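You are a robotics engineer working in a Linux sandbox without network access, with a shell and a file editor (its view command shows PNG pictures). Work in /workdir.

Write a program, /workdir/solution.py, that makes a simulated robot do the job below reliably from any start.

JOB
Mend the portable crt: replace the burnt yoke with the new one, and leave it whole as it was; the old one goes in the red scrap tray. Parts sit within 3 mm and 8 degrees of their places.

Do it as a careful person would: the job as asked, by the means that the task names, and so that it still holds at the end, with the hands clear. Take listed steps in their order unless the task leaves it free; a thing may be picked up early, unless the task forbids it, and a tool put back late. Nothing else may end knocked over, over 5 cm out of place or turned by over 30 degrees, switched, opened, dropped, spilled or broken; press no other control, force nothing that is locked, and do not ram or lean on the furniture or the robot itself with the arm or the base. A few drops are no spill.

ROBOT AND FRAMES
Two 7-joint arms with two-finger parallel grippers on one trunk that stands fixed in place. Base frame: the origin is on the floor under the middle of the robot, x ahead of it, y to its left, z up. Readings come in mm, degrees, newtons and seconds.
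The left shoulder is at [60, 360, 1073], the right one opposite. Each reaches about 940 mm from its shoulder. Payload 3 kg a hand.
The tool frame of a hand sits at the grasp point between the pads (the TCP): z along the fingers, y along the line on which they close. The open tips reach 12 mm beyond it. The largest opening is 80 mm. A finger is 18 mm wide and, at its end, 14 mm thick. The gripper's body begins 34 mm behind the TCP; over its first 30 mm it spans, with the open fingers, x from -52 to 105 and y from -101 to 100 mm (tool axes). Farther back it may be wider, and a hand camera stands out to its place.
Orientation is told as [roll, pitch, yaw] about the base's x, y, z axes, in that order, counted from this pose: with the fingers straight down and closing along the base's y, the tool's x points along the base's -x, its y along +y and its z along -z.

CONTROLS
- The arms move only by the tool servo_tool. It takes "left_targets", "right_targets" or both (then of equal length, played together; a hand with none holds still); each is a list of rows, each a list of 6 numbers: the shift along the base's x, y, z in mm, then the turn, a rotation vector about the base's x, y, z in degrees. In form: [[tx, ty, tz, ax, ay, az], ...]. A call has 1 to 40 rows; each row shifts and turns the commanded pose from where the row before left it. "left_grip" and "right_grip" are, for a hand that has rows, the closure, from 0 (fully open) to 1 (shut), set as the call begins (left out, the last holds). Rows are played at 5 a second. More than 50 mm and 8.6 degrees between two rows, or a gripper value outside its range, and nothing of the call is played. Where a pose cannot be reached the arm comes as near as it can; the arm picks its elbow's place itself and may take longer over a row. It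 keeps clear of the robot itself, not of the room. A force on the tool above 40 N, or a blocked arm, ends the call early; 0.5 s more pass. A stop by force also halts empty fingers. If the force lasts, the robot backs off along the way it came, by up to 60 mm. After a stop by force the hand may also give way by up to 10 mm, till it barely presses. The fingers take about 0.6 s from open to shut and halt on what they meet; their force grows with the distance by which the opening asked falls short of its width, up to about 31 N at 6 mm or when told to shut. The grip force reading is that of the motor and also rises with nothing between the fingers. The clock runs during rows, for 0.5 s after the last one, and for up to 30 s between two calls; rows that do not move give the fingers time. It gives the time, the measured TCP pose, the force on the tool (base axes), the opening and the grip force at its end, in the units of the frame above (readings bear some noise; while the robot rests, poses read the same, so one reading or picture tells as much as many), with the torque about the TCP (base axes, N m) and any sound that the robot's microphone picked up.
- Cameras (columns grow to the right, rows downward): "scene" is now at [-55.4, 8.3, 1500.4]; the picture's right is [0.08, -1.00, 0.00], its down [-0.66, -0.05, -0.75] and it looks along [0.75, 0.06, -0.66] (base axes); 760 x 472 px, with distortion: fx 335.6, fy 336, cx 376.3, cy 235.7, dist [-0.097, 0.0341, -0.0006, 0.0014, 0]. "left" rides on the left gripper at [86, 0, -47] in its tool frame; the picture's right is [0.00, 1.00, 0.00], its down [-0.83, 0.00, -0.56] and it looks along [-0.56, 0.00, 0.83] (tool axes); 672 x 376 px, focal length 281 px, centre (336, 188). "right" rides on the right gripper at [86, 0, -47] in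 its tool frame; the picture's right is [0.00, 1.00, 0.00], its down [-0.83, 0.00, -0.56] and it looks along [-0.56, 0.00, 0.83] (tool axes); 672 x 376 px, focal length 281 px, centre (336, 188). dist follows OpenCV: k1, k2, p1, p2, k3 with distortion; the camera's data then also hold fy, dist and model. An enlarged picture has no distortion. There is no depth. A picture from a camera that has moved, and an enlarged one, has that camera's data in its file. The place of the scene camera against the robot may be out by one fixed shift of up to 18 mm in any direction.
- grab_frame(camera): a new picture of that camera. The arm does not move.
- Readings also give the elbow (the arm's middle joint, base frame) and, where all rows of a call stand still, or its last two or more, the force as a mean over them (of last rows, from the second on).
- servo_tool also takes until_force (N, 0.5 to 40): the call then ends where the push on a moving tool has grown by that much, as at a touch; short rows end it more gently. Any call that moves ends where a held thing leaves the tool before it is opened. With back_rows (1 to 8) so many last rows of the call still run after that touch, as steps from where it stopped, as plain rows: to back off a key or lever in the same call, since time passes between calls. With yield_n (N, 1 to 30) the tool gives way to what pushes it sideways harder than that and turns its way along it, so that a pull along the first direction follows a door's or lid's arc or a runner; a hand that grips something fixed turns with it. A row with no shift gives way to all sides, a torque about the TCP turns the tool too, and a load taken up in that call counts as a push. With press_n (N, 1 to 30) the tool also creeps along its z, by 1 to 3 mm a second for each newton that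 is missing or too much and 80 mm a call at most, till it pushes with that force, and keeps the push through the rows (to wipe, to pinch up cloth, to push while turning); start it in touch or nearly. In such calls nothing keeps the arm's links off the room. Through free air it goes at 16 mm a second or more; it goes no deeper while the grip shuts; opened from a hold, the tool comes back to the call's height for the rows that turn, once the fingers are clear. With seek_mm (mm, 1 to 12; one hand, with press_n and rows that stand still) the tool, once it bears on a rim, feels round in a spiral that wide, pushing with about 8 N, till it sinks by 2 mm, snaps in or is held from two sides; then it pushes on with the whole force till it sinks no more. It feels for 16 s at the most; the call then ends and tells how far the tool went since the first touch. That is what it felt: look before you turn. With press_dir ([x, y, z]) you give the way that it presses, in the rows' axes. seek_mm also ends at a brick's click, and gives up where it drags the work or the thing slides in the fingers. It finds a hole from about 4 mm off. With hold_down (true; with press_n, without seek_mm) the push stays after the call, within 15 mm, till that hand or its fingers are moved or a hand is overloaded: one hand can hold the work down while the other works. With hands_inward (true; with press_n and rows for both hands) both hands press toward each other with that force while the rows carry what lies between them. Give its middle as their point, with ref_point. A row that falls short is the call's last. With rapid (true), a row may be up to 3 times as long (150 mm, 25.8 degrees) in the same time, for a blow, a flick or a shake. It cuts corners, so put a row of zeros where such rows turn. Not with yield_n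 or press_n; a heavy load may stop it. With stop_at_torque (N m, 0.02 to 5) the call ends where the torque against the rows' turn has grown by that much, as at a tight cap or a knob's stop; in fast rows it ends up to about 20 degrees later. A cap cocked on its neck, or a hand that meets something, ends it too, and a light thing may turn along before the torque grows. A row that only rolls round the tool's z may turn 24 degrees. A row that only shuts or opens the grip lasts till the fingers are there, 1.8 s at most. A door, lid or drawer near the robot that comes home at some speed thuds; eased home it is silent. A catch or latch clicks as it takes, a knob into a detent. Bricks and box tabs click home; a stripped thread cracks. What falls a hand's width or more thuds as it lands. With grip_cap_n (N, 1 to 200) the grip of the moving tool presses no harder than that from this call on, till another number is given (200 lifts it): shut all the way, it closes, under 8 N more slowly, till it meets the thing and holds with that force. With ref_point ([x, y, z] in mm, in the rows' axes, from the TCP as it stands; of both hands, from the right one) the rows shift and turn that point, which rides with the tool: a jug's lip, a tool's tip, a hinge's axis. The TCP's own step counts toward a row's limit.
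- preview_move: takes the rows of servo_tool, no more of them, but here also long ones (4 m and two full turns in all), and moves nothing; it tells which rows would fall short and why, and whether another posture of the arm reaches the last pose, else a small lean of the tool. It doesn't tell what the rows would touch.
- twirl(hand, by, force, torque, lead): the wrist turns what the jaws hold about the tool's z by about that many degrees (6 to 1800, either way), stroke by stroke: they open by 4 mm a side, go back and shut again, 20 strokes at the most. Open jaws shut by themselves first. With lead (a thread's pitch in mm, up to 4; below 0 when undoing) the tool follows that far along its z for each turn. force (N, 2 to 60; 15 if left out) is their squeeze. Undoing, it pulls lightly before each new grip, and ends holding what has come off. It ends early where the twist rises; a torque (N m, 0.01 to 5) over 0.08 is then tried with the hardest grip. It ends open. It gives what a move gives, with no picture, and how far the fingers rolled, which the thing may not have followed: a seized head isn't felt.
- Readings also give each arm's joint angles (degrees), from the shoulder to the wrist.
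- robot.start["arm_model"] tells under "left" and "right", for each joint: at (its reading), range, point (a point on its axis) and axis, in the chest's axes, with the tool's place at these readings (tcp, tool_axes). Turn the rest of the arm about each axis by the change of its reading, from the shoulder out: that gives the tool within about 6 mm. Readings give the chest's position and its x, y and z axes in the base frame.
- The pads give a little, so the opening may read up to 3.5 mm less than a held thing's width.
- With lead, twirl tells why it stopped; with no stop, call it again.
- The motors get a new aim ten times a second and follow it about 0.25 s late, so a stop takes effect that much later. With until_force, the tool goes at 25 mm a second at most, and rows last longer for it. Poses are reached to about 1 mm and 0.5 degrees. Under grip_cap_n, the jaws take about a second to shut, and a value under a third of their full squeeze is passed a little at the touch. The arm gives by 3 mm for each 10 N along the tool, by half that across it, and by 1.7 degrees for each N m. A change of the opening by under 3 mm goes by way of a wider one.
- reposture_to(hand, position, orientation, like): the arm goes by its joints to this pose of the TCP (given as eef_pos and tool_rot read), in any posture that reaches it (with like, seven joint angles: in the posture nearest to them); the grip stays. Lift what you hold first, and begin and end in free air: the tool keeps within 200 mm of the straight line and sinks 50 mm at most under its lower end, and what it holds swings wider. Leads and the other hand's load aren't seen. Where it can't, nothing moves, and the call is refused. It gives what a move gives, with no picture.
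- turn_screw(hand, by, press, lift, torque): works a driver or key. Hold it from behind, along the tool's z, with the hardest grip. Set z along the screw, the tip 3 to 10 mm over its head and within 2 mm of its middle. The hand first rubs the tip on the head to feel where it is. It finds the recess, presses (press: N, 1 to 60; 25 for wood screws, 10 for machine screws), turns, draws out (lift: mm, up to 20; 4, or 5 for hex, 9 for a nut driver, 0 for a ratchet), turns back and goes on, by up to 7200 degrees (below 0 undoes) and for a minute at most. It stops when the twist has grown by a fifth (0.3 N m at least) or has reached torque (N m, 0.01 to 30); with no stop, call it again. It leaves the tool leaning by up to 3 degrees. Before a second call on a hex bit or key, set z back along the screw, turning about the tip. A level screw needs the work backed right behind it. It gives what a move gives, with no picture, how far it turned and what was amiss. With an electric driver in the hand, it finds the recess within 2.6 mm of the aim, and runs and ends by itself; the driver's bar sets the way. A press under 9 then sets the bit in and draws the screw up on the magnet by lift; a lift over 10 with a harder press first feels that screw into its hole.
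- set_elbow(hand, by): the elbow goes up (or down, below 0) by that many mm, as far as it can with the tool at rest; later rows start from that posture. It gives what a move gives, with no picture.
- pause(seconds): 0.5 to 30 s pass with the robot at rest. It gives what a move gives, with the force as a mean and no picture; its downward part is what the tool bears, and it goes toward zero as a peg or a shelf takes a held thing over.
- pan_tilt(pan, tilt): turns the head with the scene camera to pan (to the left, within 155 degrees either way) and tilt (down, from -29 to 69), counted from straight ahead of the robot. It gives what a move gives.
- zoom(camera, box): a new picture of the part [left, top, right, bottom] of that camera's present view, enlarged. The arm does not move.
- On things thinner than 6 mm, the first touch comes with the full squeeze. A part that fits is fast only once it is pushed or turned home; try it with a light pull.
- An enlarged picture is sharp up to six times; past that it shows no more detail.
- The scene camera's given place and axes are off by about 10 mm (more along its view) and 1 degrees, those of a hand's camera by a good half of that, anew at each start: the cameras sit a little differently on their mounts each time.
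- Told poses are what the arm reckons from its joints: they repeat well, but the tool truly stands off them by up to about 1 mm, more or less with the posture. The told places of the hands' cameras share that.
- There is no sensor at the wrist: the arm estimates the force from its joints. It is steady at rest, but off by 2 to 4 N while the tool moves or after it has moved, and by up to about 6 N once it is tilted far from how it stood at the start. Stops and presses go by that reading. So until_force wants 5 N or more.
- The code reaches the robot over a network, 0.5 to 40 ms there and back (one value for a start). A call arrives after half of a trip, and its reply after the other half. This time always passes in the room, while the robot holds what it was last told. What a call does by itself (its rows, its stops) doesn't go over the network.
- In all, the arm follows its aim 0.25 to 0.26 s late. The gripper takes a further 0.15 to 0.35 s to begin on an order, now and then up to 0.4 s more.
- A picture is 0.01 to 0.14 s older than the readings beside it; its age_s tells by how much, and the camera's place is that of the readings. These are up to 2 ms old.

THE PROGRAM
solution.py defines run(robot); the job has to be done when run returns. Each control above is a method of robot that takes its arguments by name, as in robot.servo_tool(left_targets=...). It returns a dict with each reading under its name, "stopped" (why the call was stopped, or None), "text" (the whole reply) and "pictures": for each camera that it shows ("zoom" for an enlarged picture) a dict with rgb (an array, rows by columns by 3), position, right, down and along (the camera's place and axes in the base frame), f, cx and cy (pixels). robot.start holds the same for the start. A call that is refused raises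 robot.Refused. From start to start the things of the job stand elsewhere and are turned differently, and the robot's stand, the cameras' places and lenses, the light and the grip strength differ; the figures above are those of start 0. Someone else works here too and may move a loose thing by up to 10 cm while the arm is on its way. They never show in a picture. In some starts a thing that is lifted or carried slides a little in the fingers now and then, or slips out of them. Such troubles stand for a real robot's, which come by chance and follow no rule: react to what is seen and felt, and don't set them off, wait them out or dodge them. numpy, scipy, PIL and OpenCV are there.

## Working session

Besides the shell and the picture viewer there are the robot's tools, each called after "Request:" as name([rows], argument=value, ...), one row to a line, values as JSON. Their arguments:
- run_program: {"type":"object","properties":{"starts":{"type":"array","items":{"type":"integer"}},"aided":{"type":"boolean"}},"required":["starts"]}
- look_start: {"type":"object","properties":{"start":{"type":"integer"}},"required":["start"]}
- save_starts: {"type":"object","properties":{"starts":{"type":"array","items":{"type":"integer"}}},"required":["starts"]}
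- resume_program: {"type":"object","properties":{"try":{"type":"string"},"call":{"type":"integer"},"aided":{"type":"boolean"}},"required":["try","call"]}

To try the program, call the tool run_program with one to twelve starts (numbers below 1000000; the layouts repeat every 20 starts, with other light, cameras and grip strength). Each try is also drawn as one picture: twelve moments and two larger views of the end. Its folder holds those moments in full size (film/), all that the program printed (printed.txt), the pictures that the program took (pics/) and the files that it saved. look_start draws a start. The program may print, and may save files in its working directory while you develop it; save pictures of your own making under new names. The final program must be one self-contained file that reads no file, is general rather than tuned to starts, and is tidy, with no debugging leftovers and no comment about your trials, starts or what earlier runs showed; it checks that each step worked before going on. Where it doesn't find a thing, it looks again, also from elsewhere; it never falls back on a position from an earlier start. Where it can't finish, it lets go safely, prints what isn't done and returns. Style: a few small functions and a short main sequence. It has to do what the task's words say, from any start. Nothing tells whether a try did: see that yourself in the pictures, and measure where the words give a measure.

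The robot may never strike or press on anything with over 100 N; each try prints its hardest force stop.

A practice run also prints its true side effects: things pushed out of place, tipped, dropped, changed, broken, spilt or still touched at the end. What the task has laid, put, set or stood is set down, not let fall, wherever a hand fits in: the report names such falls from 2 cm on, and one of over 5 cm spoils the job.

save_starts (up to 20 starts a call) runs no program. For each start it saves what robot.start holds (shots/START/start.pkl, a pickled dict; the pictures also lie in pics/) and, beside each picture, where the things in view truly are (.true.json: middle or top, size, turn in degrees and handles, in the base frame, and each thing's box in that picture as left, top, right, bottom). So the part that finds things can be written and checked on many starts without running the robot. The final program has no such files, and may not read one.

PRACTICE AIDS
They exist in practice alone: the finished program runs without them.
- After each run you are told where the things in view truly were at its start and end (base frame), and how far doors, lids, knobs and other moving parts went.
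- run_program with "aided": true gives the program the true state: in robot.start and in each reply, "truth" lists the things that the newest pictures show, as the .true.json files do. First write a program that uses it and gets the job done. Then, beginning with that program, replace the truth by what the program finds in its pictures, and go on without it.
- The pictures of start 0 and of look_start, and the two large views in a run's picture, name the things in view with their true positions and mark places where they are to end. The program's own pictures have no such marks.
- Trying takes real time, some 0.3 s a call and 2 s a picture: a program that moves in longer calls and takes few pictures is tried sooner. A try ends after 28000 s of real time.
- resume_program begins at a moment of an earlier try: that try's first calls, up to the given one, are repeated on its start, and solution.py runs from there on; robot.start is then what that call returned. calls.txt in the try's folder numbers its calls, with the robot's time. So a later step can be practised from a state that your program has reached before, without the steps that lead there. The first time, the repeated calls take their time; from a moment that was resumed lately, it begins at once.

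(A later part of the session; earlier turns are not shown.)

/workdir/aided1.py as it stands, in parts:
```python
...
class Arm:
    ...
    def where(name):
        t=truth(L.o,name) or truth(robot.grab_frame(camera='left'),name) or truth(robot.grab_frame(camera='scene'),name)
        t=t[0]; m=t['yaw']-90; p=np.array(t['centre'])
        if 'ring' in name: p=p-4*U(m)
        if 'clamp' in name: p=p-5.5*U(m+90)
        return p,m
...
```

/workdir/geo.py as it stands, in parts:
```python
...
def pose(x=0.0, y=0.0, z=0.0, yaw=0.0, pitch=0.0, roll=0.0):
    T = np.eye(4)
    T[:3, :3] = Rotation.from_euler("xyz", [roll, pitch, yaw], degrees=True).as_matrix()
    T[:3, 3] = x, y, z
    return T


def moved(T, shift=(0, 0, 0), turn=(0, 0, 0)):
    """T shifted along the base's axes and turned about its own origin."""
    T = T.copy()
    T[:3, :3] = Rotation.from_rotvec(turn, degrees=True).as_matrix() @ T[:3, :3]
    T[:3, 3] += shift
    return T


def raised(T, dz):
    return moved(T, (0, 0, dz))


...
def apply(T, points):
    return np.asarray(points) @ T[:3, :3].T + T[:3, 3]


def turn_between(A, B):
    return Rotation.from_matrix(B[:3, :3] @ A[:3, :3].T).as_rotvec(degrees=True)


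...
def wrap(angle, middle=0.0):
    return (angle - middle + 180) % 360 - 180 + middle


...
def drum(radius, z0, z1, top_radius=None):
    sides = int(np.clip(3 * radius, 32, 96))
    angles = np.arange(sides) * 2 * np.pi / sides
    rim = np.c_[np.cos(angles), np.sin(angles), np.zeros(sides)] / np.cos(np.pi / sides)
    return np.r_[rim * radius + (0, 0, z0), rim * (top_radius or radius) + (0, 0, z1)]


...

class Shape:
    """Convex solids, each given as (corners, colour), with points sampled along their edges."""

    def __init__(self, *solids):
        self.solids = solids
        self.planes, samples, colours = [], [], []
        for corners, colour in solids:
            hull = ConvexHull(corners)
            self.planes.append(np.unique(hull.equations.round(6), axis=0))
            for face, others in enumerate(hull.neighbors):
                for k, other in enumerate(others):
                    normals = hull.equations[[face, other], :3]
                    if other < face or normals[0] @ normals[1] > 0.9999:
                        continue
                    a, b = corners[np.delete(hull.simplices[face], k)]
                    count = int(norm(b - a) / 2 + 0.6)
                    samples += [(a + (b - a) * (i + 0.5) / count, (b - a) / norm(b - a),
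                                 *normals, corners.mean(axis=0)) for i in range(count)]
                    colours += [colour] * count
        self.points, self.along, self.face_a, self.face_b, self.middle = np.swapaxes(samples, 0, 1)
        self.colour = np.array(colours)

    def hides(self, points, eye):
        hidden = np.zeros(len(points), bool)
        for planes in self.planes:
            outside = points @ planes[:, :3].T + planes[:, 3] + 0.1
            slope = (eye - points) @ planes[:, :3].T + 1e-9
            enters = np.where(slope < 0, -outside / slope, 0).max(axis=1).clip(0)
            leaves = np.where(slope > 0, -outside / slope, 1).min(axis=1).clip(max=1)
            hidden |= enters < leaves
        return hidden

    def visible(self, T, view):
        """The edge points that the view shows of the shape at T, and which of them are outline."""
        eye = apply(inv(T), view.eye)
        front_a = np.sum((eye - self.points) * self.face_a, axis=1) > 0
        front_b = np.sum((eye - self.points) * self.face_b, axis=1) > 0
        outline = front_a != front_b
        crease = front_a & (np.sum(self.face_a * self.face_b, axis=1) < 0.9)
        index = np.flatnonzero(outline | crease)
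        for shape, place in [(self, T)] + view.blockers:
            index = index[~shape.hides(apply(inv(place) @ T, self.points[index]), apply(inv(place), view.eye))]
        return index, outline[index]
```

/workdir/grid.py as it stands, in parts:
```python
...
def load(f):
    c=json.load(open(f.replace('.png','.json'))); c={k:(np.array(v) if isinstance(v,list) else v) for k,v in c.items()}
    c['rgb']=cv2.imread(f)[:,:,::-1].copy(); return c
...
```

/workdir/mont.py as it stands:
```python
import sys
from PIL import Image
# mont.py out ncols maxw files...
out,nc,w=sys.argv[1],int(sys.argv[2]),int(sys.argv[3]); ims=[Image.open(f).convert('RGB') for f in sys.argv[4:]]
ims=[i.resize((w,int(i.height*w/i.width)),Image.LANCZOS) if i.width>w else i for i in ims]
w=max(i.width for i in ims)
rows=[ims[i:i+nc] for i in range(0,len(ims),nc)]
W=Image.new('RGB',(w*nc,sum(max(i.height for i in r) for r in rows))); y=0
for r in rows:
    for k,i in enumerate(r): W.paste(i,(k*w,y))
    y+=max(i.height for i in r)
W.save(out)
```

View /workdir/tmp/m.png

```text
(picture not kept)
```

```bash
cd /workdir && cat > tmp/f1.py <<'E'
import pickle,numpy as np,cv2
D=pickle.load(open('runs/009_start10/data.pkl','rb'))
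F=[d for d in D if d['tag']=='f' and d['side']=='left']
ims=[]
for d in F[1:4]:
    p=d['pic']; print({k:v for k,v in p.items() if k!='rgb'},d['gap'])
    im=((p['rgb'][:,:,::-1]/255.)**.6*255).astype(np.uint8); im=cv2.resize(im,None,fx=2,fy=2,interpolation=cv2.INTER_CUBIC)
    for u in range(0,672,50):
        for v in range(0,376,50):
            cv2.circle(im,(2*u,2*v),2,(0,255,0),-1); cv2.putText(im,f'{u},{v}',(2*u+2,2*v-3),0,.35,(0,255,255))
    ims.append(im)
cv2.imwrite('tmp/m.png',np.vstack([np.hstack([ims[0][:,500:1344],ims[1][:,200:1044]]),np.hstack([ims[2],np.zeros((752,344,3),np.uint8)])]))
E
python3 tmp/f1.py
```

```text
{'position': array([ 490.4,  345.5, 1187.3]), 'right': array([ 1.e+00,  3.e-04, -3.e-03]), 'down': array([ 3.0e-04, -1.0e+00,  4.7e-03]), 'along': array([-0.003 , -0.0047, -1.    ]), 'f': 992.9, 'cx': 940.8, 'cy': -288.9, 'age_s': 0.046} 79.9
{'position': array([ 490.4,  345.5, 1187.3]), 'right': array([ 1.e+00,  3.e-04, -3.e-03]), 'down': array([ 4.0e-04, -1.0e+00,  4.7e-03]), 'along': array([-0.003 , -0.0047, -1.    ]), 'f': 992.9, 'cx': -268.8, 'cy': -288.9, 'age_s': 0.023} 79.9
{'position': array([ 490.4,  345.5, 1187.3]), 'right': array([ 1.e+00,  7.e-04, -3.e-03]), 'down': array([ 7.0e-04, -1.0e+00,  4.8e-03]), 'along': array([-0.003 , -0.0048, -1.    ]), 'f': 889.8, 'cx': 336.0, 'cy': -219.9, 'age_s': 0.039} 20.2
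```

View /workdir/tmp/m.png

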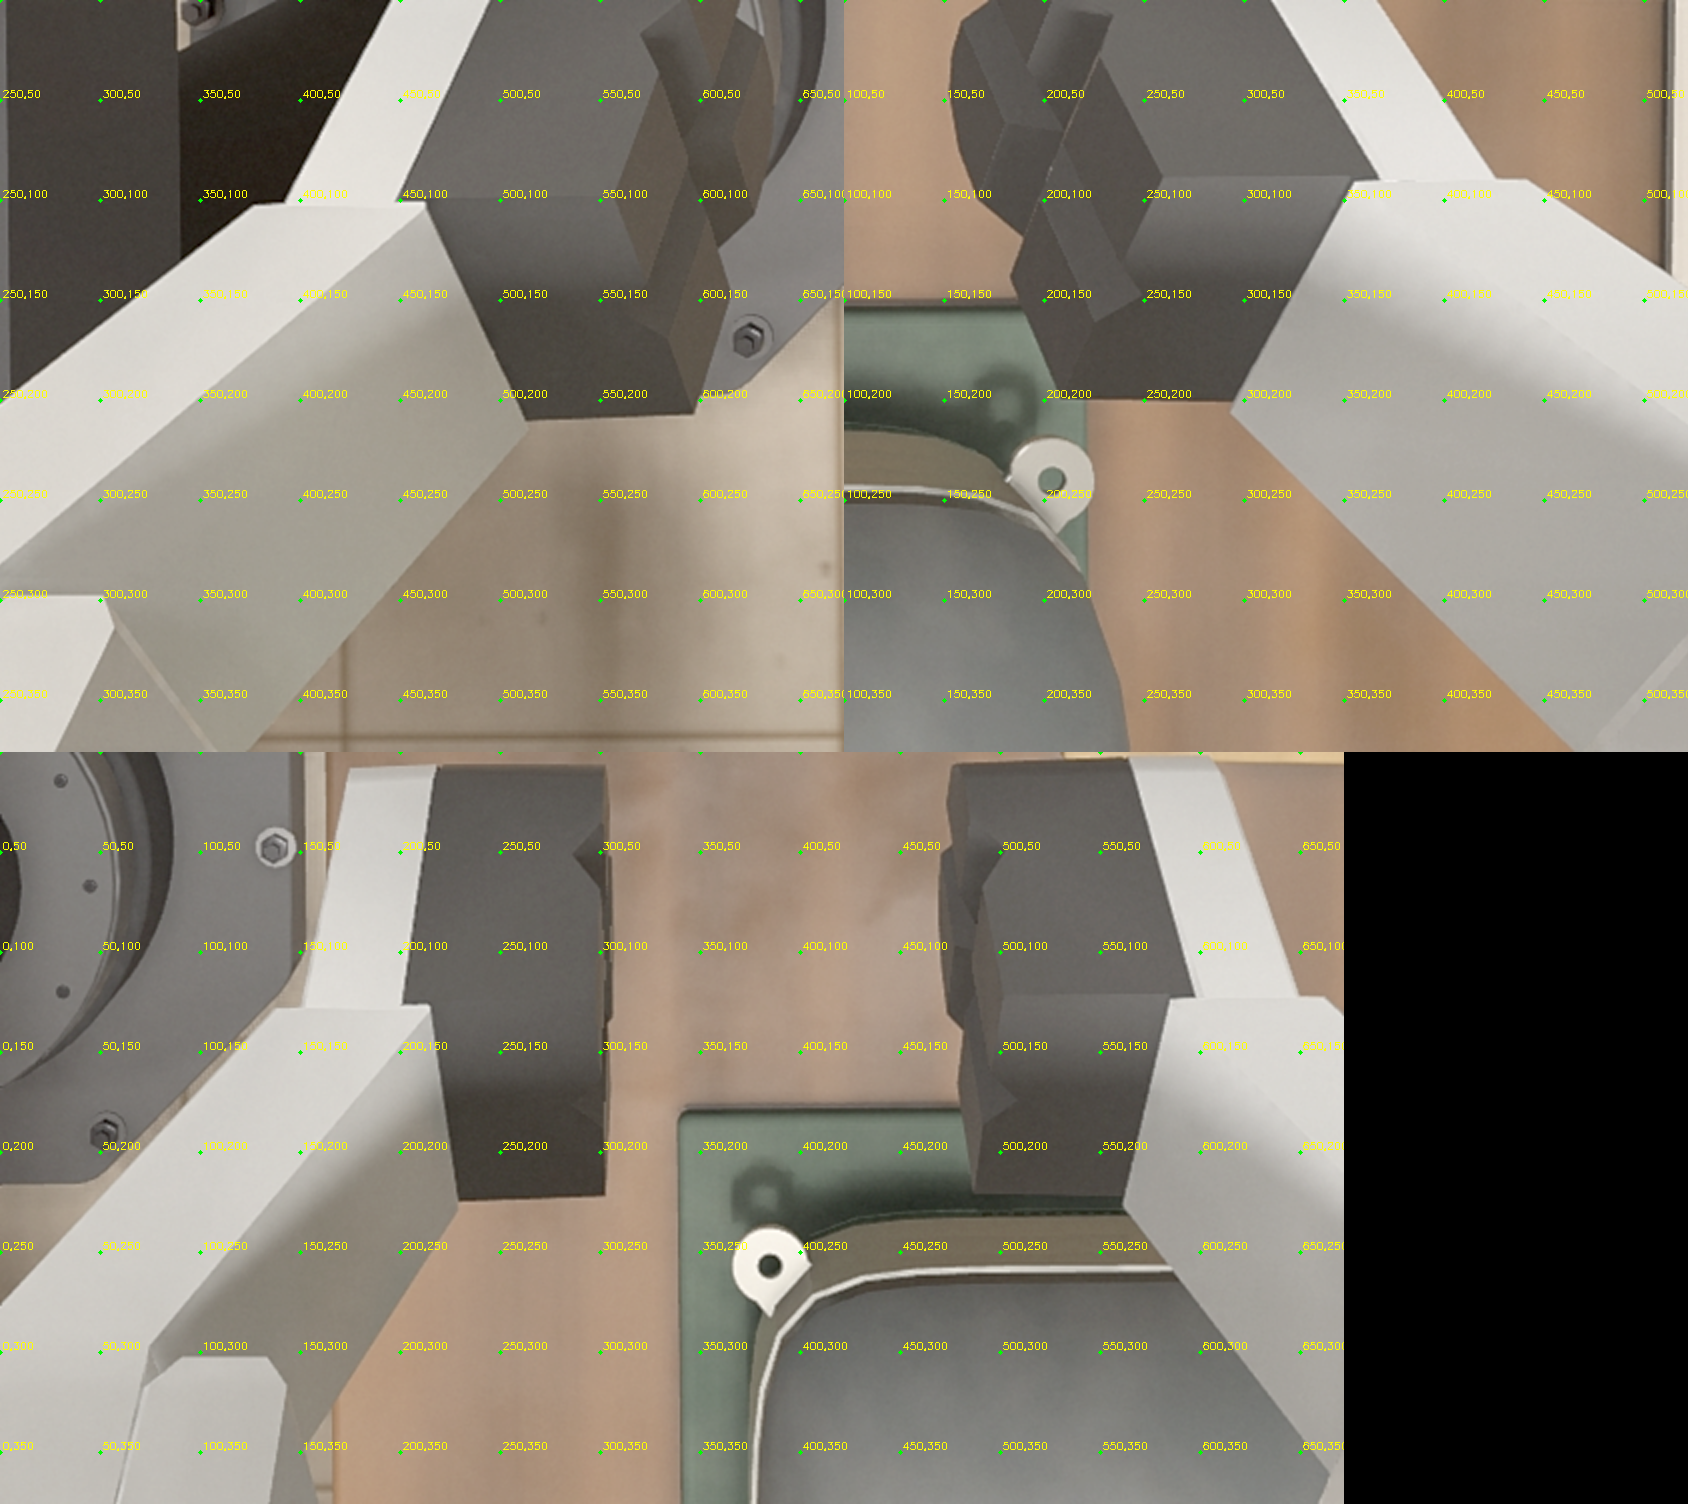

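```bash
cd /workdir && python3 - <<'E'
s=open('geo.py').read()
i=s.index('class Shape:')
s=s[:i]+'''class Shape:
    """Convex solids with points sampled along their edges, and spots of known colour."""

    def __init__(self, solids, **spots):
        self.solids = solids
        self.spots = {colour: np.array(points, float) for colour, points in spots.items()}
        self.planes, samples = [], []
        for corners in solids:
            hull = ConvexHull(corners)
            self.planes.append(np.unique(hull.equations.round(6), axis=0))
            for face, others in enumerate(hull.neighbors):
                for k, other in enumerate(others):
                    normals = hull.equations[[face, other], :3]
                    if other > face and normals[0] @ normals[1] < 0.9999:
                        a, b = corners[np.delete(hull.simplices[face], k)]
                        count = int(norm(b - a) / 2 + 0.6)
                        samples += [(a + (b - a) * (i + 0.5) / count, (b - a) / norm(b - a), *normals)
                                    for i in range(count)]
        self.points, self.along, self.face_a, self.face_b = np.swapaxes(samples, 0, 1)

    def edges_facing(self, eye):
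        """Indices of the edge points that are outline or a sharp front edge, seen from the eye."""
        front_a = np.sum((eye - self.points) * self.face_a, axis=1) > 0
        front_b = np.sum((eye - self.points) * self.face_b, axis=1) > 0
        sharp = np.sum(self.face_a * self.face_b, axis=1) < 0.9
        return np.flatnonzero((front_a != front_b) | front_a & sharp)

    def hides(self, points, eye):
        hidden = np.zeros(len(points), bool)
        for planes in self.planes:
            outside = points @ planes[:, :3].T + planes[:, 3] + 0.1
            slope = (eye - points) @ planes[:, :3].T + 1e-9
            enters = np.where(slope < 0, -outside / slope, 0).max(axis=1).clip(0)
            leaves = np.where(slope > 0, -outside / slope, 1).min(axis=1).clip(max=1)
            hidden |= enters < leaves
        return hidden

    def distance(self, points):
        """About how far the nearest of the points is from the shape; below 0 inside it."""
        return min((points @ planes[:, :3].T + planes[:, 3]).max(axis=1).min() for planes in self.planes)
'''
open('geo.py','w').write(s)
E
cat > vis.py <<'E'
from geo import *  # BUILD

# ---------------------------------------------------------------- seeing

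HUES = {"red": (0, 12, 0.45), "green": (130, 50, 0.1), "purple": (290, 45, 0.15),
        "yellow": (48, 16, 0.35), "white": (0, 180, None)}  # hue, its tolerance, least saturation


class View:
    """A picture, its camera's pose, and the known things that hide parts of the scene."""

    def __init__(self, picture, mount=np.eye(4), blockers=()):
        self.focal = np.array([picture["f"], picture.get("fy", picture["f"])])
        self.centre = np.array([picture["cx"], picture["cy"]]) - 0.5
        self.rgb = np.float32(picture["rgb"])
        if "dist" in picture:
            lens = np.array([[self.focal[0], 0, self.centre[0]], [0, self.focal[1], self.centre[1]], [0, 0, 1]])
            self.rgb = cv2.undistort(self.rgb, lens, np.array(picture["dist"], float))
        told = np.eye(4)
        told[:3] = np.transpose([picture[key] for key in ("right", "down", "along", "position")])
        self.T = told @ mount
        self.eye = self.T[:3, 3]
        self.blockers = list(blockers)
        self.smooth = cv2.GaussianBlur(self.rgb, (0, 0), 1.0)
        self.slopes = [cv2.Sobel(self.smooth, -1, dx, 1 - dx, scale=1 / 8) for dx in (1, 0)]
        self.maps = {}

    def project(self, points):
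        local = apply(inv(self.T), points)
        return local[..., :2] / local[..., 2:].clip(1) * self.focal + self.centre

    def ray(self, pixel):
        flat = (np.asarray(pixel) - self.centre) / self.focal
        return flat @ self.T[:3, :2].T + self.T[:3, 2]

    def on_level(self, pixel, z):
        ray = self.ray(pixel)
        return self.eye + ray * (z - self.eye[2]) / ray[..., 2:]

    def mm_per_pixel(self, T):
        return max(1, (T[:3, 3] - self.eye) @ self.T[:3, 2]) / self.focal[0]

    def shows(self, points, shape, T):
        """Which of the points of a shape at T are in the picture and not hidden."""
        points = apply(T, points)
        pixels = self.project(points)
        shown = np.all((pixels > 2) & (pixels < np.array(self.rgb.shape[1::-1]) - 3), axis=1)
        for blocker, place in [(shape, T)] + self.blockers:
            shown[shown] = ~blocker.hides(apply(inv(place), points[shown]), apply(inv(place), self.eye))
        return shown

    def edges(self, shape, T):
        """Indices of the shape's edge points that should be in sight."""
        index = shape.edges_facing(apply(inv(T), self.eye))
        return index[self.shows(shape.points[index], shape, T)]

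    def trace(self, shape, T, index):
        """Pixels of these edge points and the directions across their edges."""
        pixels = self.project(apply(T, shape.points[index]))
        along = self.project(apply(T, shape.points[index] + 0.1 * shape.along[index])) - pixels
        return pixels, along[:, ::-1] * (1, -1) / (norm(along, axis=1, keepdims=True) + 1e-12)

    def colour_map(self, colour):
        if colour not in self.maps:
            hue, saturation, value = cv2.split(cv2.cvtColor(self.smooth, cv2.COLOR_RGB2HSV))
            middle, tolerance, least = HUES[colour]
            vivid = saturation > least if least else (saturation < 0.3) & (value > 70)
            self.maps[colour] = np.float32(vivid & (abs(wrap(hue - middle)) <= tolerance) & (value > 15))
        return self.maps[colour]

    def coarse_map(self, kind, shrink):
        """Evidence for a colour, or for edges in one of eight directions, in a shrunk picture."""
        if (kind, shrink) not in self.maps:
            source = self.colour_map(kind) if kind in HUES else self.rgb
            small = cv2.resize(source, None, fx=1 / shrink, fy=1 / shrink, interpolation=cv2.INTER_AREA)
            if kind not in HUES:
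                slopes = [cv2.Sobel(small, -1, dx, 1 - dx, scale=1 / 8) for dx in (1, 0)]
                strength = edge_strength(*slopes, np.cos(kind * np.pi / 8), np.sin(kind * np.pi / 8))
                small = saturate(strength, 1.5 + 0.03 * small.mean(axis=2))
            self.maps[kind, shrink] = cv2.GaussianBlur(small, (0, 0), 0.8)
        return self.maps[kind, shrink]


def saturate(strength, knee):
    return strength ** 2 / (strength ** 2 + knee ** 2)


def edge_strength(slope_u, slope_v, cos, sin):
    across = norm(slope_u * cos + slope_v * sin, axis=-1)
    along = norm(slope_v * cos - slope_u * sin, axis=-1)
    return np.float32((across - 1.5 * along).clip(0) / np.sqrt(3))


def sample(image, pixels):
    pixels = np.float32(pixels)
    return cv2.remap(image, pixels[..., 0], pixels[..., 1], cv2.INTER_LINEAR)


def slide_match(view, shape, T, reach):
    """Slides the shape's picture by up to reach mm; gives the best score and its pose."""
    shrink = max(1, round(0.6 / view.mm_per_pixel(T)))
    span = int(reach / view.mm_per_pixel(T) / shrink) + 1
    pixels, across = view.trace(shape, T, view.edges(shape, T))
    if len(pixels) < 15:
        return 0, T
    directions = np.round(np.arctan2(across[:, 1], across[:, 0]) * 8 / np.pi).astype(int) % 8
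    votes = [(kind, pixel, 1 / (len(pixels) + 10)) for kind, pixel in zip(directions, pixels)]
    for colour, spots in shape.spots.items():
        shown = view.project(apply(T, spots[view.shows(spots, shape, T)]))
        votes += [(colour, pixel, 0.15 / len(shown)) for pixel in shown]
    score = np.zeros((2 * span + 1, 2 * span + 1), np.float32)
    for kind, pixel, weight in votes:
        score += weight * cv2.getRectSubPix(view.coarse_map(kind, shrink), score.shape, (pixel + 0.5) / shrink - 0.5)
    _, best, _, place = cv2.minMaxLoc(score)
    pixel = view.project(T[:3, 3]) + (np.array(place) - span) * shrink
    return best, moved(T, view.on_level(pixel, T[2, 3]) - T[:3, 3])


def nearest_edges(view, pixels, across, width):
    """For each pixel the offset to the likeliest picture edge across it, and how sure that is."""
    steps = np.arange(-np.ceil(2 * width) - 1, np.ceil(2 * width) + 2)
    lines = pixels[:, None] + steps[:, None] * across[:, None]
    strength = edge_strength(*[sample(slope, lines) for slope in view.slopes], *across.T[:, :, None, None])
    before, here, after = strength[:, :-2], strength[:, 1:-1], strength[:, 2:]
    knee = 1 + 0.015 * sample(view.smooth, lines[:, 1:-1]).mean(axis=2)
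    sure = saturate(here, knee) * (here > before) * (here >= after)
    offset = steps[1:-1] + ((after - before) / (4 * here - 2 * before - 2 * after + 1e-6)).clip(-0.5, 0.5)
    best = np.arange(len(pixels)), np.argmax(sure * np.exp(-0.5 * (offset / width) ** 2), axis=1)
    return offset[best], sure[best]


def refine(view, shape, T, slack):
    """Draws the shape's edges onto the picture's. slack is how far T may be out: shifts, then turns.
    Gives the share of the edges that were found, and the pose."""
    start, found = T, 0
    for mm in (1.5, 1.0, 0.7, 0.5, 0.35, 0.35):
        width = max(mm / view.mm_per_pixel(T), 0.5 + mm)
        index = view.edges(shape, T)
        if len(index) < 15:
            return 0, T
        pixels, across = view.trace(shape, T, index)
        offset, sure = nearest_edges(view, pixels, across, width)
        nudged = [view.project(apply(moved(T, d[:3], d[3:]), shape.points[index])) for d in np.eye(6) * 0.01]
        effect = np.sum((nudged - pixels) * across, axis=2).T / 0.01
        gone = np.r_[T[:3, 3] - start[:3, 3], turn_between(start, T)]
        stiff, step = 1 / np.square(slack), np.zeros(6)
        for _ in range(4):
            agree = sure / (1 + ((offset - effect @ step) / width) ** 2) ** 2
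            weighed = effect.T * agree / width ** 2
            step = np.linalg.solve(weighed @ effect + np.diag(stiff), weighed @ offset - stiff * gone)
        T, found = moved(T, step[:3], step[3:]), np.mean(sure * (abs(offset - effect @ step) < width))
    return found, T


def colour_share(view, shape, T, colour):
    spots = shape.spots[colour]
    pixels = view.project(apply(T, spots[view.shows(spots, shape, T)]))
    return sample(view.colour_map(colour), pixels[None]).mean() if len(pixels) else 0


def match(view, shape, guesses, reach, slack):
    """The pose near one of the guesses that fits the picture best, with its score."""
    rough = sorted((slide_match(view, shape, T, reach) for T in guesses), key=lambda hit: -hit[0])
    fine = [refine(view, shape, T, slack) for _, T in rough[:4]]
    return max(fine, key=lambda hit: hit[0] + 0.2 * sum(colour_share(view, shape, hit[1], c) for c in shape.spots))
E
cat > dbg.py <<'E'
import numpy as np, cv2
from geo import *
def draw(view, items, S=2, gamma=.7, text=''):
    im=((view.rgb[:,:,::-1]/255.).clip(0,1)**gamma*255).astype(np.uint8); im=cv2.resize(im,None,fx=S,fy=S,interpolation=cv2.INTER_CUBIC)
    cols=[(0,255,0),(255,0,255),(255,255,0),(0,128,255)]
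    for k,(shape,T) in enumerate(items):
        px,_=view.trace(shape,T,view.edges(shape,T))
        for u,v in (px+.5)*S-.5: cv2.circle(im,(int(u*16),int(v*16)),20,cols[k%4],-1,cv2.LINE_AA,4)
        for c,sp in shape.spots.items():
            for u,v in (view.project(apply(T,sp[view.shows(sp,shape,T)]))+.5)*S-.5: cv2.circle(im,(int(u),int(v)),3,(255,128,0),1)
    cv2.putText(im,text,(5,18),0,.55,(0,255,255),2)
    return im
def mont(ims,nc,out='tmp/m.png'):
    h=max(i.shape[0] for i in ims); w=max(i.shape[1] for i in ims)
    W=np.zeros((h*((len(ims)+nc-1)//nc),w*nc,3),np.uint8)
    for k,i in enumerate(ims): W[k//nc*h:k//nc*h+i.shape[0],k%nc*w:k%nc*w+i.shape[1]]=i
    cv2.imwrite(out,W)
def six(T): return np.r_[T[:3,3],Rotation.from_matrix(T[:3,:3]).as_euler('xyz',degrees=True)].round(2)
np.set_printoptions(suppress=True,linewidth=200,precision=2)
E
cat > tmp/f2.py <<'E'
import sys; sys.path.insert(0,'.')
import pickle
from vis import *
from dbg import *
from scipy.optimize import least_squares
D=pickle.load(open('runs/009_start10/data.pkl','rb'))
F=[d for d in D if d['tag']=='f' and d['side']=='left'][1:4]
# montage px: A(left80), B(right80), C left20, D right20
pts={'plate_in_tip':(None,None,(437,766),(1128,757)),'plate_out_tip':(None,None,(350,769),(1212,756)),
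'pad_in_tip':(None,None,(605,766),(958,764)),
'shank_in_top':((425,202),(1353,181),(430,1004),(1170,998)),'shank_out_top':((254,205),(1527,179),(274,1008),(1325,996)),
'shank_in_bot':((529,430),(1231,412),(459,1210),(1123,1205)),
'pad_back_bot_in':((694,413),(1062,399),(605,1195),(973,1192)),
'pad_back_top_in':((620,197),(1163,177),(603,1000),(1002,994)),
'pad_back_bot_out':((525,421),(1236,402),(458,1201),(1125,1196)),
'plate_in_base':((396,202),(1381,180),(402,1004),(1197,997)),'plate_out_base':((285,204),(1497,179),(302,1007),(1298,996))}
off=[(-500,0),(844-200,0),(0,752),(0,752)]; pic=[0,1,2,2]; sg=[-1,1,-1,1]
H=[pose(*d['p'],d['rot'][2],d['rot'][1],d['rot'][0]) for d in F]
V=[View(d['pic']) for d in F]; T0=[v.T for v in V]
print(apply(inv(H[0]),V[0].eye+V[0].T[:3,0]),apply(inv(H[0]),V[0].eye))
def res(x):
    r=[]
    for v,t in zip(V,T0): v.T=t@moved(np.eye(4),x[:3],x[3:6])
    for k,(n,o) in enumerate(pts.items()):
        p=x[6+3*k:9+3*k]
        for j in range(4):
            if o[j] is None: continue
            uv=(np.array(o[j])-off[j]+.5)/2-.5
            P=apply(H[pic[j]],[p[0],sg[j]*(p[1]+F[pic[j]]['gap']/2),p[2]])
            r+=list(V[pic[j]].project(P)-uv)
    r+=list(x[3:6]/.5)+[(x[6+2]+12)*10,(x[6+9]+x[6+15])*10]
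    return np.array(r)
x=least_squares(res,np.r_[np.zeros(6),np.tile([0,5,0],len(pts))]); print(x.x[:6],np.abs(x.fun).max())
for k,n in enumerate(pts): print(n,x.x[6+3*k:9+3*k])
E
python3 tmp/f2.py
```

```text
[-86.51   1.32  47.17] [-86.51   0.32  47.17]
[-5.38  6.52 -7.03  0.01 -0.34  0.7 ] 2.263701287098911
plate_in_tip [ -7.77   9.36 -12.  ]
plate_out_tip [ -6.19  14.66 -13.33]
pad_in_tip [ -7.05  -0.09 -12.39]
shank_in_top [-8.93  7.84  4.09]
shank_out_top [-8.74 15.44  4.  ]
shank_in_bot [8.93 7.83 4.35]
pad_back_bot_in [ 8.65 -0.11  3.74]
pad_back_top_in [-9.15 -0.49  4.02]
pad_back_bot_out [8.1  7.82 4.33]
plate_in_base [-8.68  9.25  3.89]
plate_out_base [-8.84 14.07  4.04]
```

```bash
cd /workdir && cat > tmp/f3.py <<'E'
import sys; sys.path.insert(0,'.')
import pickle,time
from vis import *
from dbg import *
from scipy.optimize import least_squares
BOARD=Shape([box(-27,27,-27,27,17,19),box(-10,10,-13,13,19,29),drum(12.5,0,17),box(23,27.3,-9,9,19,20)],red=[(25,y,20) for y in (-6,0,6)],green=[(x,y,19) for x in (-12,0,12) for y in (-23,23)])
ims=[];out={}
for st in (4,10):
  D=pickle.load(open(f'runs/009_start{st}/data.pkl','rb'))
  for side in ('left','right'):
    obs=[]
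    for d in D:
        if d['tag']!='b' or d['side']!=side: continue
        v=View(d['pic']); T=pose(*d['C'][:2],964,180); t=time.time()
        q,F=match(v,BOARD,[raised(T,z) for z in (-8,0,8)],20,(5,5,8,2,2,3))
        print(st,side,round(q,2),six(inv(T)@F),round(time.time()-t,2))
        if st==4 and side=='left': ims.append(draw(v,[(BOARD,F)],1.25))
        obs.append((v.T,inv(v.T)@F,T))
    def res(x):
        M=moved(np.eye(4),x[:3],x[3:6]); r=[]
        for A,B,T in obs:
            E=A@M@B; r+=list(apply(E,[0,0,19])-apply(T,[0,0,19]))+[turn_between(T,E)[2]*2]
        return np.r_[r,x[3:6]/.6*.5]
    x=least_squares(res,np.zeros(6)); print('MOUNT',x.x); print(x.fun[:-3].reshape(-1,4)); out[st,side]=x.x
pickle.dump(out,open('tmp/mounts.pkl','wb'))
mont(ims[1:],2)
E
python3 tmp/f3.py
```

```text
4 left 0.84 [-6.93  4.31 -7.36  1.34 -2.01  0.23] 0.16
4 left 0.84 [-6.95  4.38 -7.39  1.39 -2.02  0.26] 0.12
4 left 0.66 [-6.42 -7.42 -4.67  0.12  0.1   0.61] 0.1
4 left 0.74 [-7.43  6.46 -5.11  0.2  -0.32  0.43] 0.1
4 left 0.61 [ 6.17  7.13 -6.14 -0.6  -0.36  0.45] 0.11
4 left 0.85 [ 2.52  6.71 -9.53 -1.09 -0.61  0.62] 0.14
4 left 0.77 [ 3.63  6.85 -9.86 -1.38 -0.41  0.5 ] 0.23
MOUNT [-7.02 -1.28 -8.11  0.79 -0.1   0.45]
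[[ 0.   -0.5   0.23 -0.36]
 [ 0.02 -0.53  0.19 -0.28]
 [-1.24  0.13 -0.1   0.38]
 [ 0.19  1.2  -0.51  0.02]
 [ 0.6  -0.   -0.25 -0.01]
 [-1.03  0.19 -0.89  0.4 ]
 [-0.59  0.16 -0.85  0.18]]
4 right 0.87 [-5.74 -1.32 -6.36  1.14 -2.48 -0.19] 0.08
4 right 0.88 [-5.88 -1.92 -6.51 -1.35 -2.08 -0.08] 0.09
4 right 0.67 [-3.35  5.6  -4.93 -0.42  0.21 -0.28] 0.09
4 right 0.68 [-6.47 -3.28 -4.93 -0.55 -0.54 -0.14] 0.09
4 right 0.63 [ 2.05 -6.4  -5.49 -0.17  0.71 -0.24] 0.09
4 right 0.86 [ 0.26 -5.65 -6.95  1.39 -0.78 -0.55] 0.11
4 right 0.85 [ 0.43 -5.96 -7.89 -1.25 -0.16 -0.23] 0.22
MOUNT [ 6.85  0.04 -6.42  0.33 -0.21 -0.28]
[[ 0.2   0.84 -0.03  0.21]
 [ 0.19  0.66 -0.19  0.35]
 [-1.12  0.45 -0.11 -0.32]
 [ 0.46 -1.28 -0.09 -0.05]
 [ 1.21  0.16  0.02 -0.13]
 [-0.81 -0.21 -0.52 -0.44]
 [-0.5  -0.34 -1.3   0.19]]
10 left 0 [ 0.  0. -8.  0.  0.  0.] 0.0
10 left 0.84 [  1.14  -9.09 -11.88  -0.15   1.95   0.77] 0.09
10 left 0.7 [ -0.85  -6.54 -14.02  -0.15   0.05   0.83] 0.1
10 left 0.7 [ -6.33  -0.01 -14.02   0.32  -0.11   0.76] 0.09
10 left 0.63 [ -1.95   5.53 -13.57  -0.39   0.86   0.73] 0.08
10 left 0.81 [ -8.51   6.31 -10.12   1.46  -1.07   0.37] 0.1
10 left 0.81 [ -8.12   6.79 -10.79   0.95  -0.74   0.44] 0.21
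MOUNT [ -2.37   8.51 -11.57   0.83  -0.93   0.02]
[[-5.2  -5.94  1.8  -0.06]
 [ 0.93  1.64 -0.41  1.49]
 [-0.88  1.19 -1.1   0.59]
 [ 1.14  1.87 -1.11  0.44]
 [ 1.15 -0.36 -0.55  0.65]
 [ 0.09 -0.93 -0.27  1.14]
 [ 1.25  0.29 -0.51  1.26]]
10 right 0.71 [-1.16  4.96  2.99 -1.24  0.36 -0.4 ] 0.06
10 right 0.83 [ 3.34  3.75  1.95 -0.08  0.98 -0.24] 0.1
10 right 0.63 [ 7.17 -0.14 -2.67 -0.11 -0.31 -0.05] 0.08
10 right 0.6 [-0.53  6.94 -2.58 -0.   -0.1  -0.01] 0.08
10 right 0.61 [-7.89 -0.81 -0.74  0.59  0.99 -0.13] 0.08
10 right 0.8 [-4.54 -0.84  3.34 -0.3  -0.6  -0.36] 0.1
10 right 0.75 [-4.59  0.11  3.29  0.38 -0.75 -0.3 ] 0.21
MOUNT [ 1.2   6.9   2.14  0.24 -0.24 -0.27]
[[ 0.22  0.97  0.75 -0.26]
 [ 0.56  0.81 -0.35  0.07]
 [-0.76  0.57 -0.93  0.07]
 [ 0.07 -0.64 -0.83  0.15]
 [ 1.06  0.5  -0.13  0.  ]
 [-0.9   0.14 -0.2  -0.1 ]
 [-0.3  -0.09 -0.12  0.04]]
```

View /workdir/tmp/m.png

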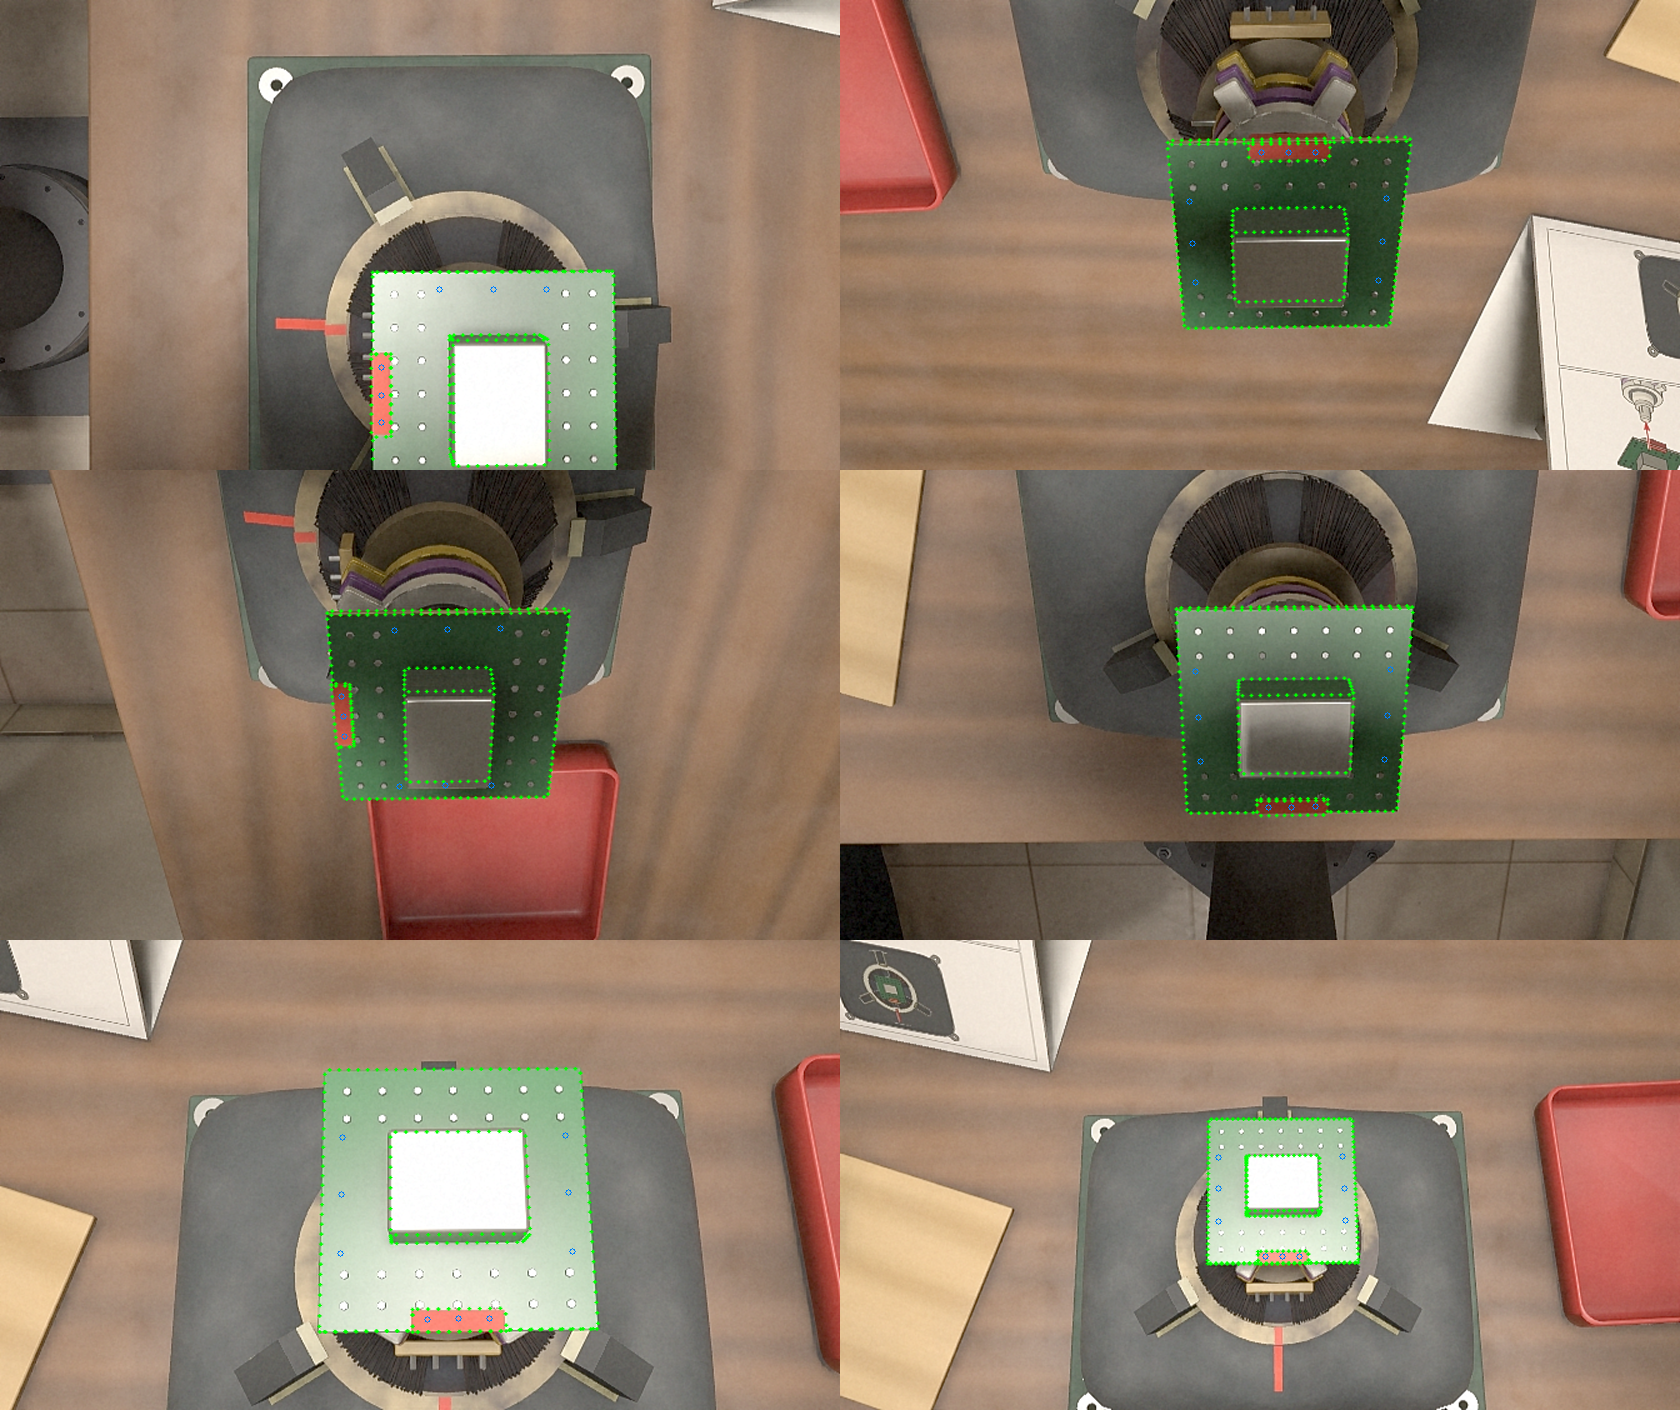

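```bash
cd /workdir
python3 - <<'E'
import json
print(open('/workdir/shots/3/pics/000_scene.true.json').read()[:1500])
E
python3 mont.py tmp/m.png 3 672 runs/008_start13/pics/1*.png runs/008_start3/pics/1*.png; grep -n "preview" -r runs/00[2-7]*/printed.txt | head; grep -n "fall short" -r runs/00[2-7]*/printed.txt | cut -c1-900 | head -4
```

```text
{"time_s": 0.0, "things": [{"name": "new yoke", "centre": [609.0, 205.0, 772.0], "size": [106.0, 106.0, 54.0], "yaw": -157.0, "tilt": 6, "foot_top_z": [738.0, 806.0], "box": [257, 259, 296, 296]}, {"name": "yoke wedge", "centre": [607.0, -106.0, 853.0], "size": [37.0, 14.0, 22.0], "yaw": -120.0, "tilt": 18, "foot_top_z": [837.0, 869.0], "box": [384, 236, 400, 250]}, {"name": "yoke wedge", "centre": [705.0, -50.0, 853.0], "size": [37.0, 14.0, 22.0], "yaw": 0.0, "tilt": 18, "foot_top_z": [837.0, 869.0]}, {"name": "yoke wedge", "centre": [607.0, 6.0, 853.0], "size": [37.0, 14.0, 22.0], "yaw": 120.0, "tilt": 18, "foot_top_z": [837.0, 869.0], "box": [340, 238, 355, 254]}, {"name": "yellow magnet ring", "centre": [636.0, -50.0, 927.0], "size": [42.0, 50.0, 10.0], "yaw": -90.0, "tilt": 0, "foot_top_z": [922.0, 932.0], "box": [359, 213, 376, 222]}, {"name": "purple magnet ring", "centre": [636.0, -50.0, 937.0], "size": [42.0, 50.0, 10.0], "yaw": -90.0, "tilt": 0, "foot_top_z": [932.0, 942.0], "box": [359, 205, 376, 218]}, {"name": "white magnet ring", "centre": [636.0, -50.0, 947.0], "size": [42.0, 50.0, 10.0], "yaw": -90.0, "tilt": 0, "foot_top_z": [942.0, 952.0], "box": [358, 203, 376, 215]}, {"name": "neck clamp", "centre": [640.0, -56.0, 917.0], "size": [44.0, 33.0, 10.0], "yaw": -90.0, "tilt": 0, "foot_top_z": [912.0, 922.0], "box": [361, 213, 379, 222]}, {"name": "socket board", "centre": [640.0, -50.0, 979.0], "size": [54.0,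 54.0, 29.0], "yaw": -90.0, "tilt": 0, "foot_top_z": 
runs/004_start1/printed.txt:17:{'stopped': None, 'text': 'right hand would fall short: row 1, 2, 3 (row 1: joint 2, 7 at its end (1 is at the shoulder); short by 1.0 mm and 32.0 degrees; another posture of the arm reaches the last pose)', 'right hand would fall short': 'row 1, 2, 3 (row 1: joint 2, 7 at its end (1 is at the shoulder); short by 1.0 mm and 32.0 degrees; another posture of the arm reaches the last pose)', 'truth': [{'name': 'new yoke', 'centre': [506.0, 246.0, 771.0], 'size': [106.0, 106.0, 54.0], 'yaw': -8.0, 'tilt': 5, 'foot_top_z': [739.0, 804.0]}, {'name': 'yoke wedge', 'centre': [557.0, -106.0, 853.0], 'size': [37.0, 14.0, 22.0], 'yaw': -120.0, 'tilt': 18, 'foot_top_z': [837.0, 869.0]}, {'name': 'yoke wedge', 'centre': [655.0, -50.0, 853.0], 'size': [37.0, 14.0, 22.0], 'yaw': 0.0, 'tilt': 18, 'foot_top_z': [837.0, 869.0]}, {'name': 'yoke wedge', 'centre': [557.0, 6.0, 
```

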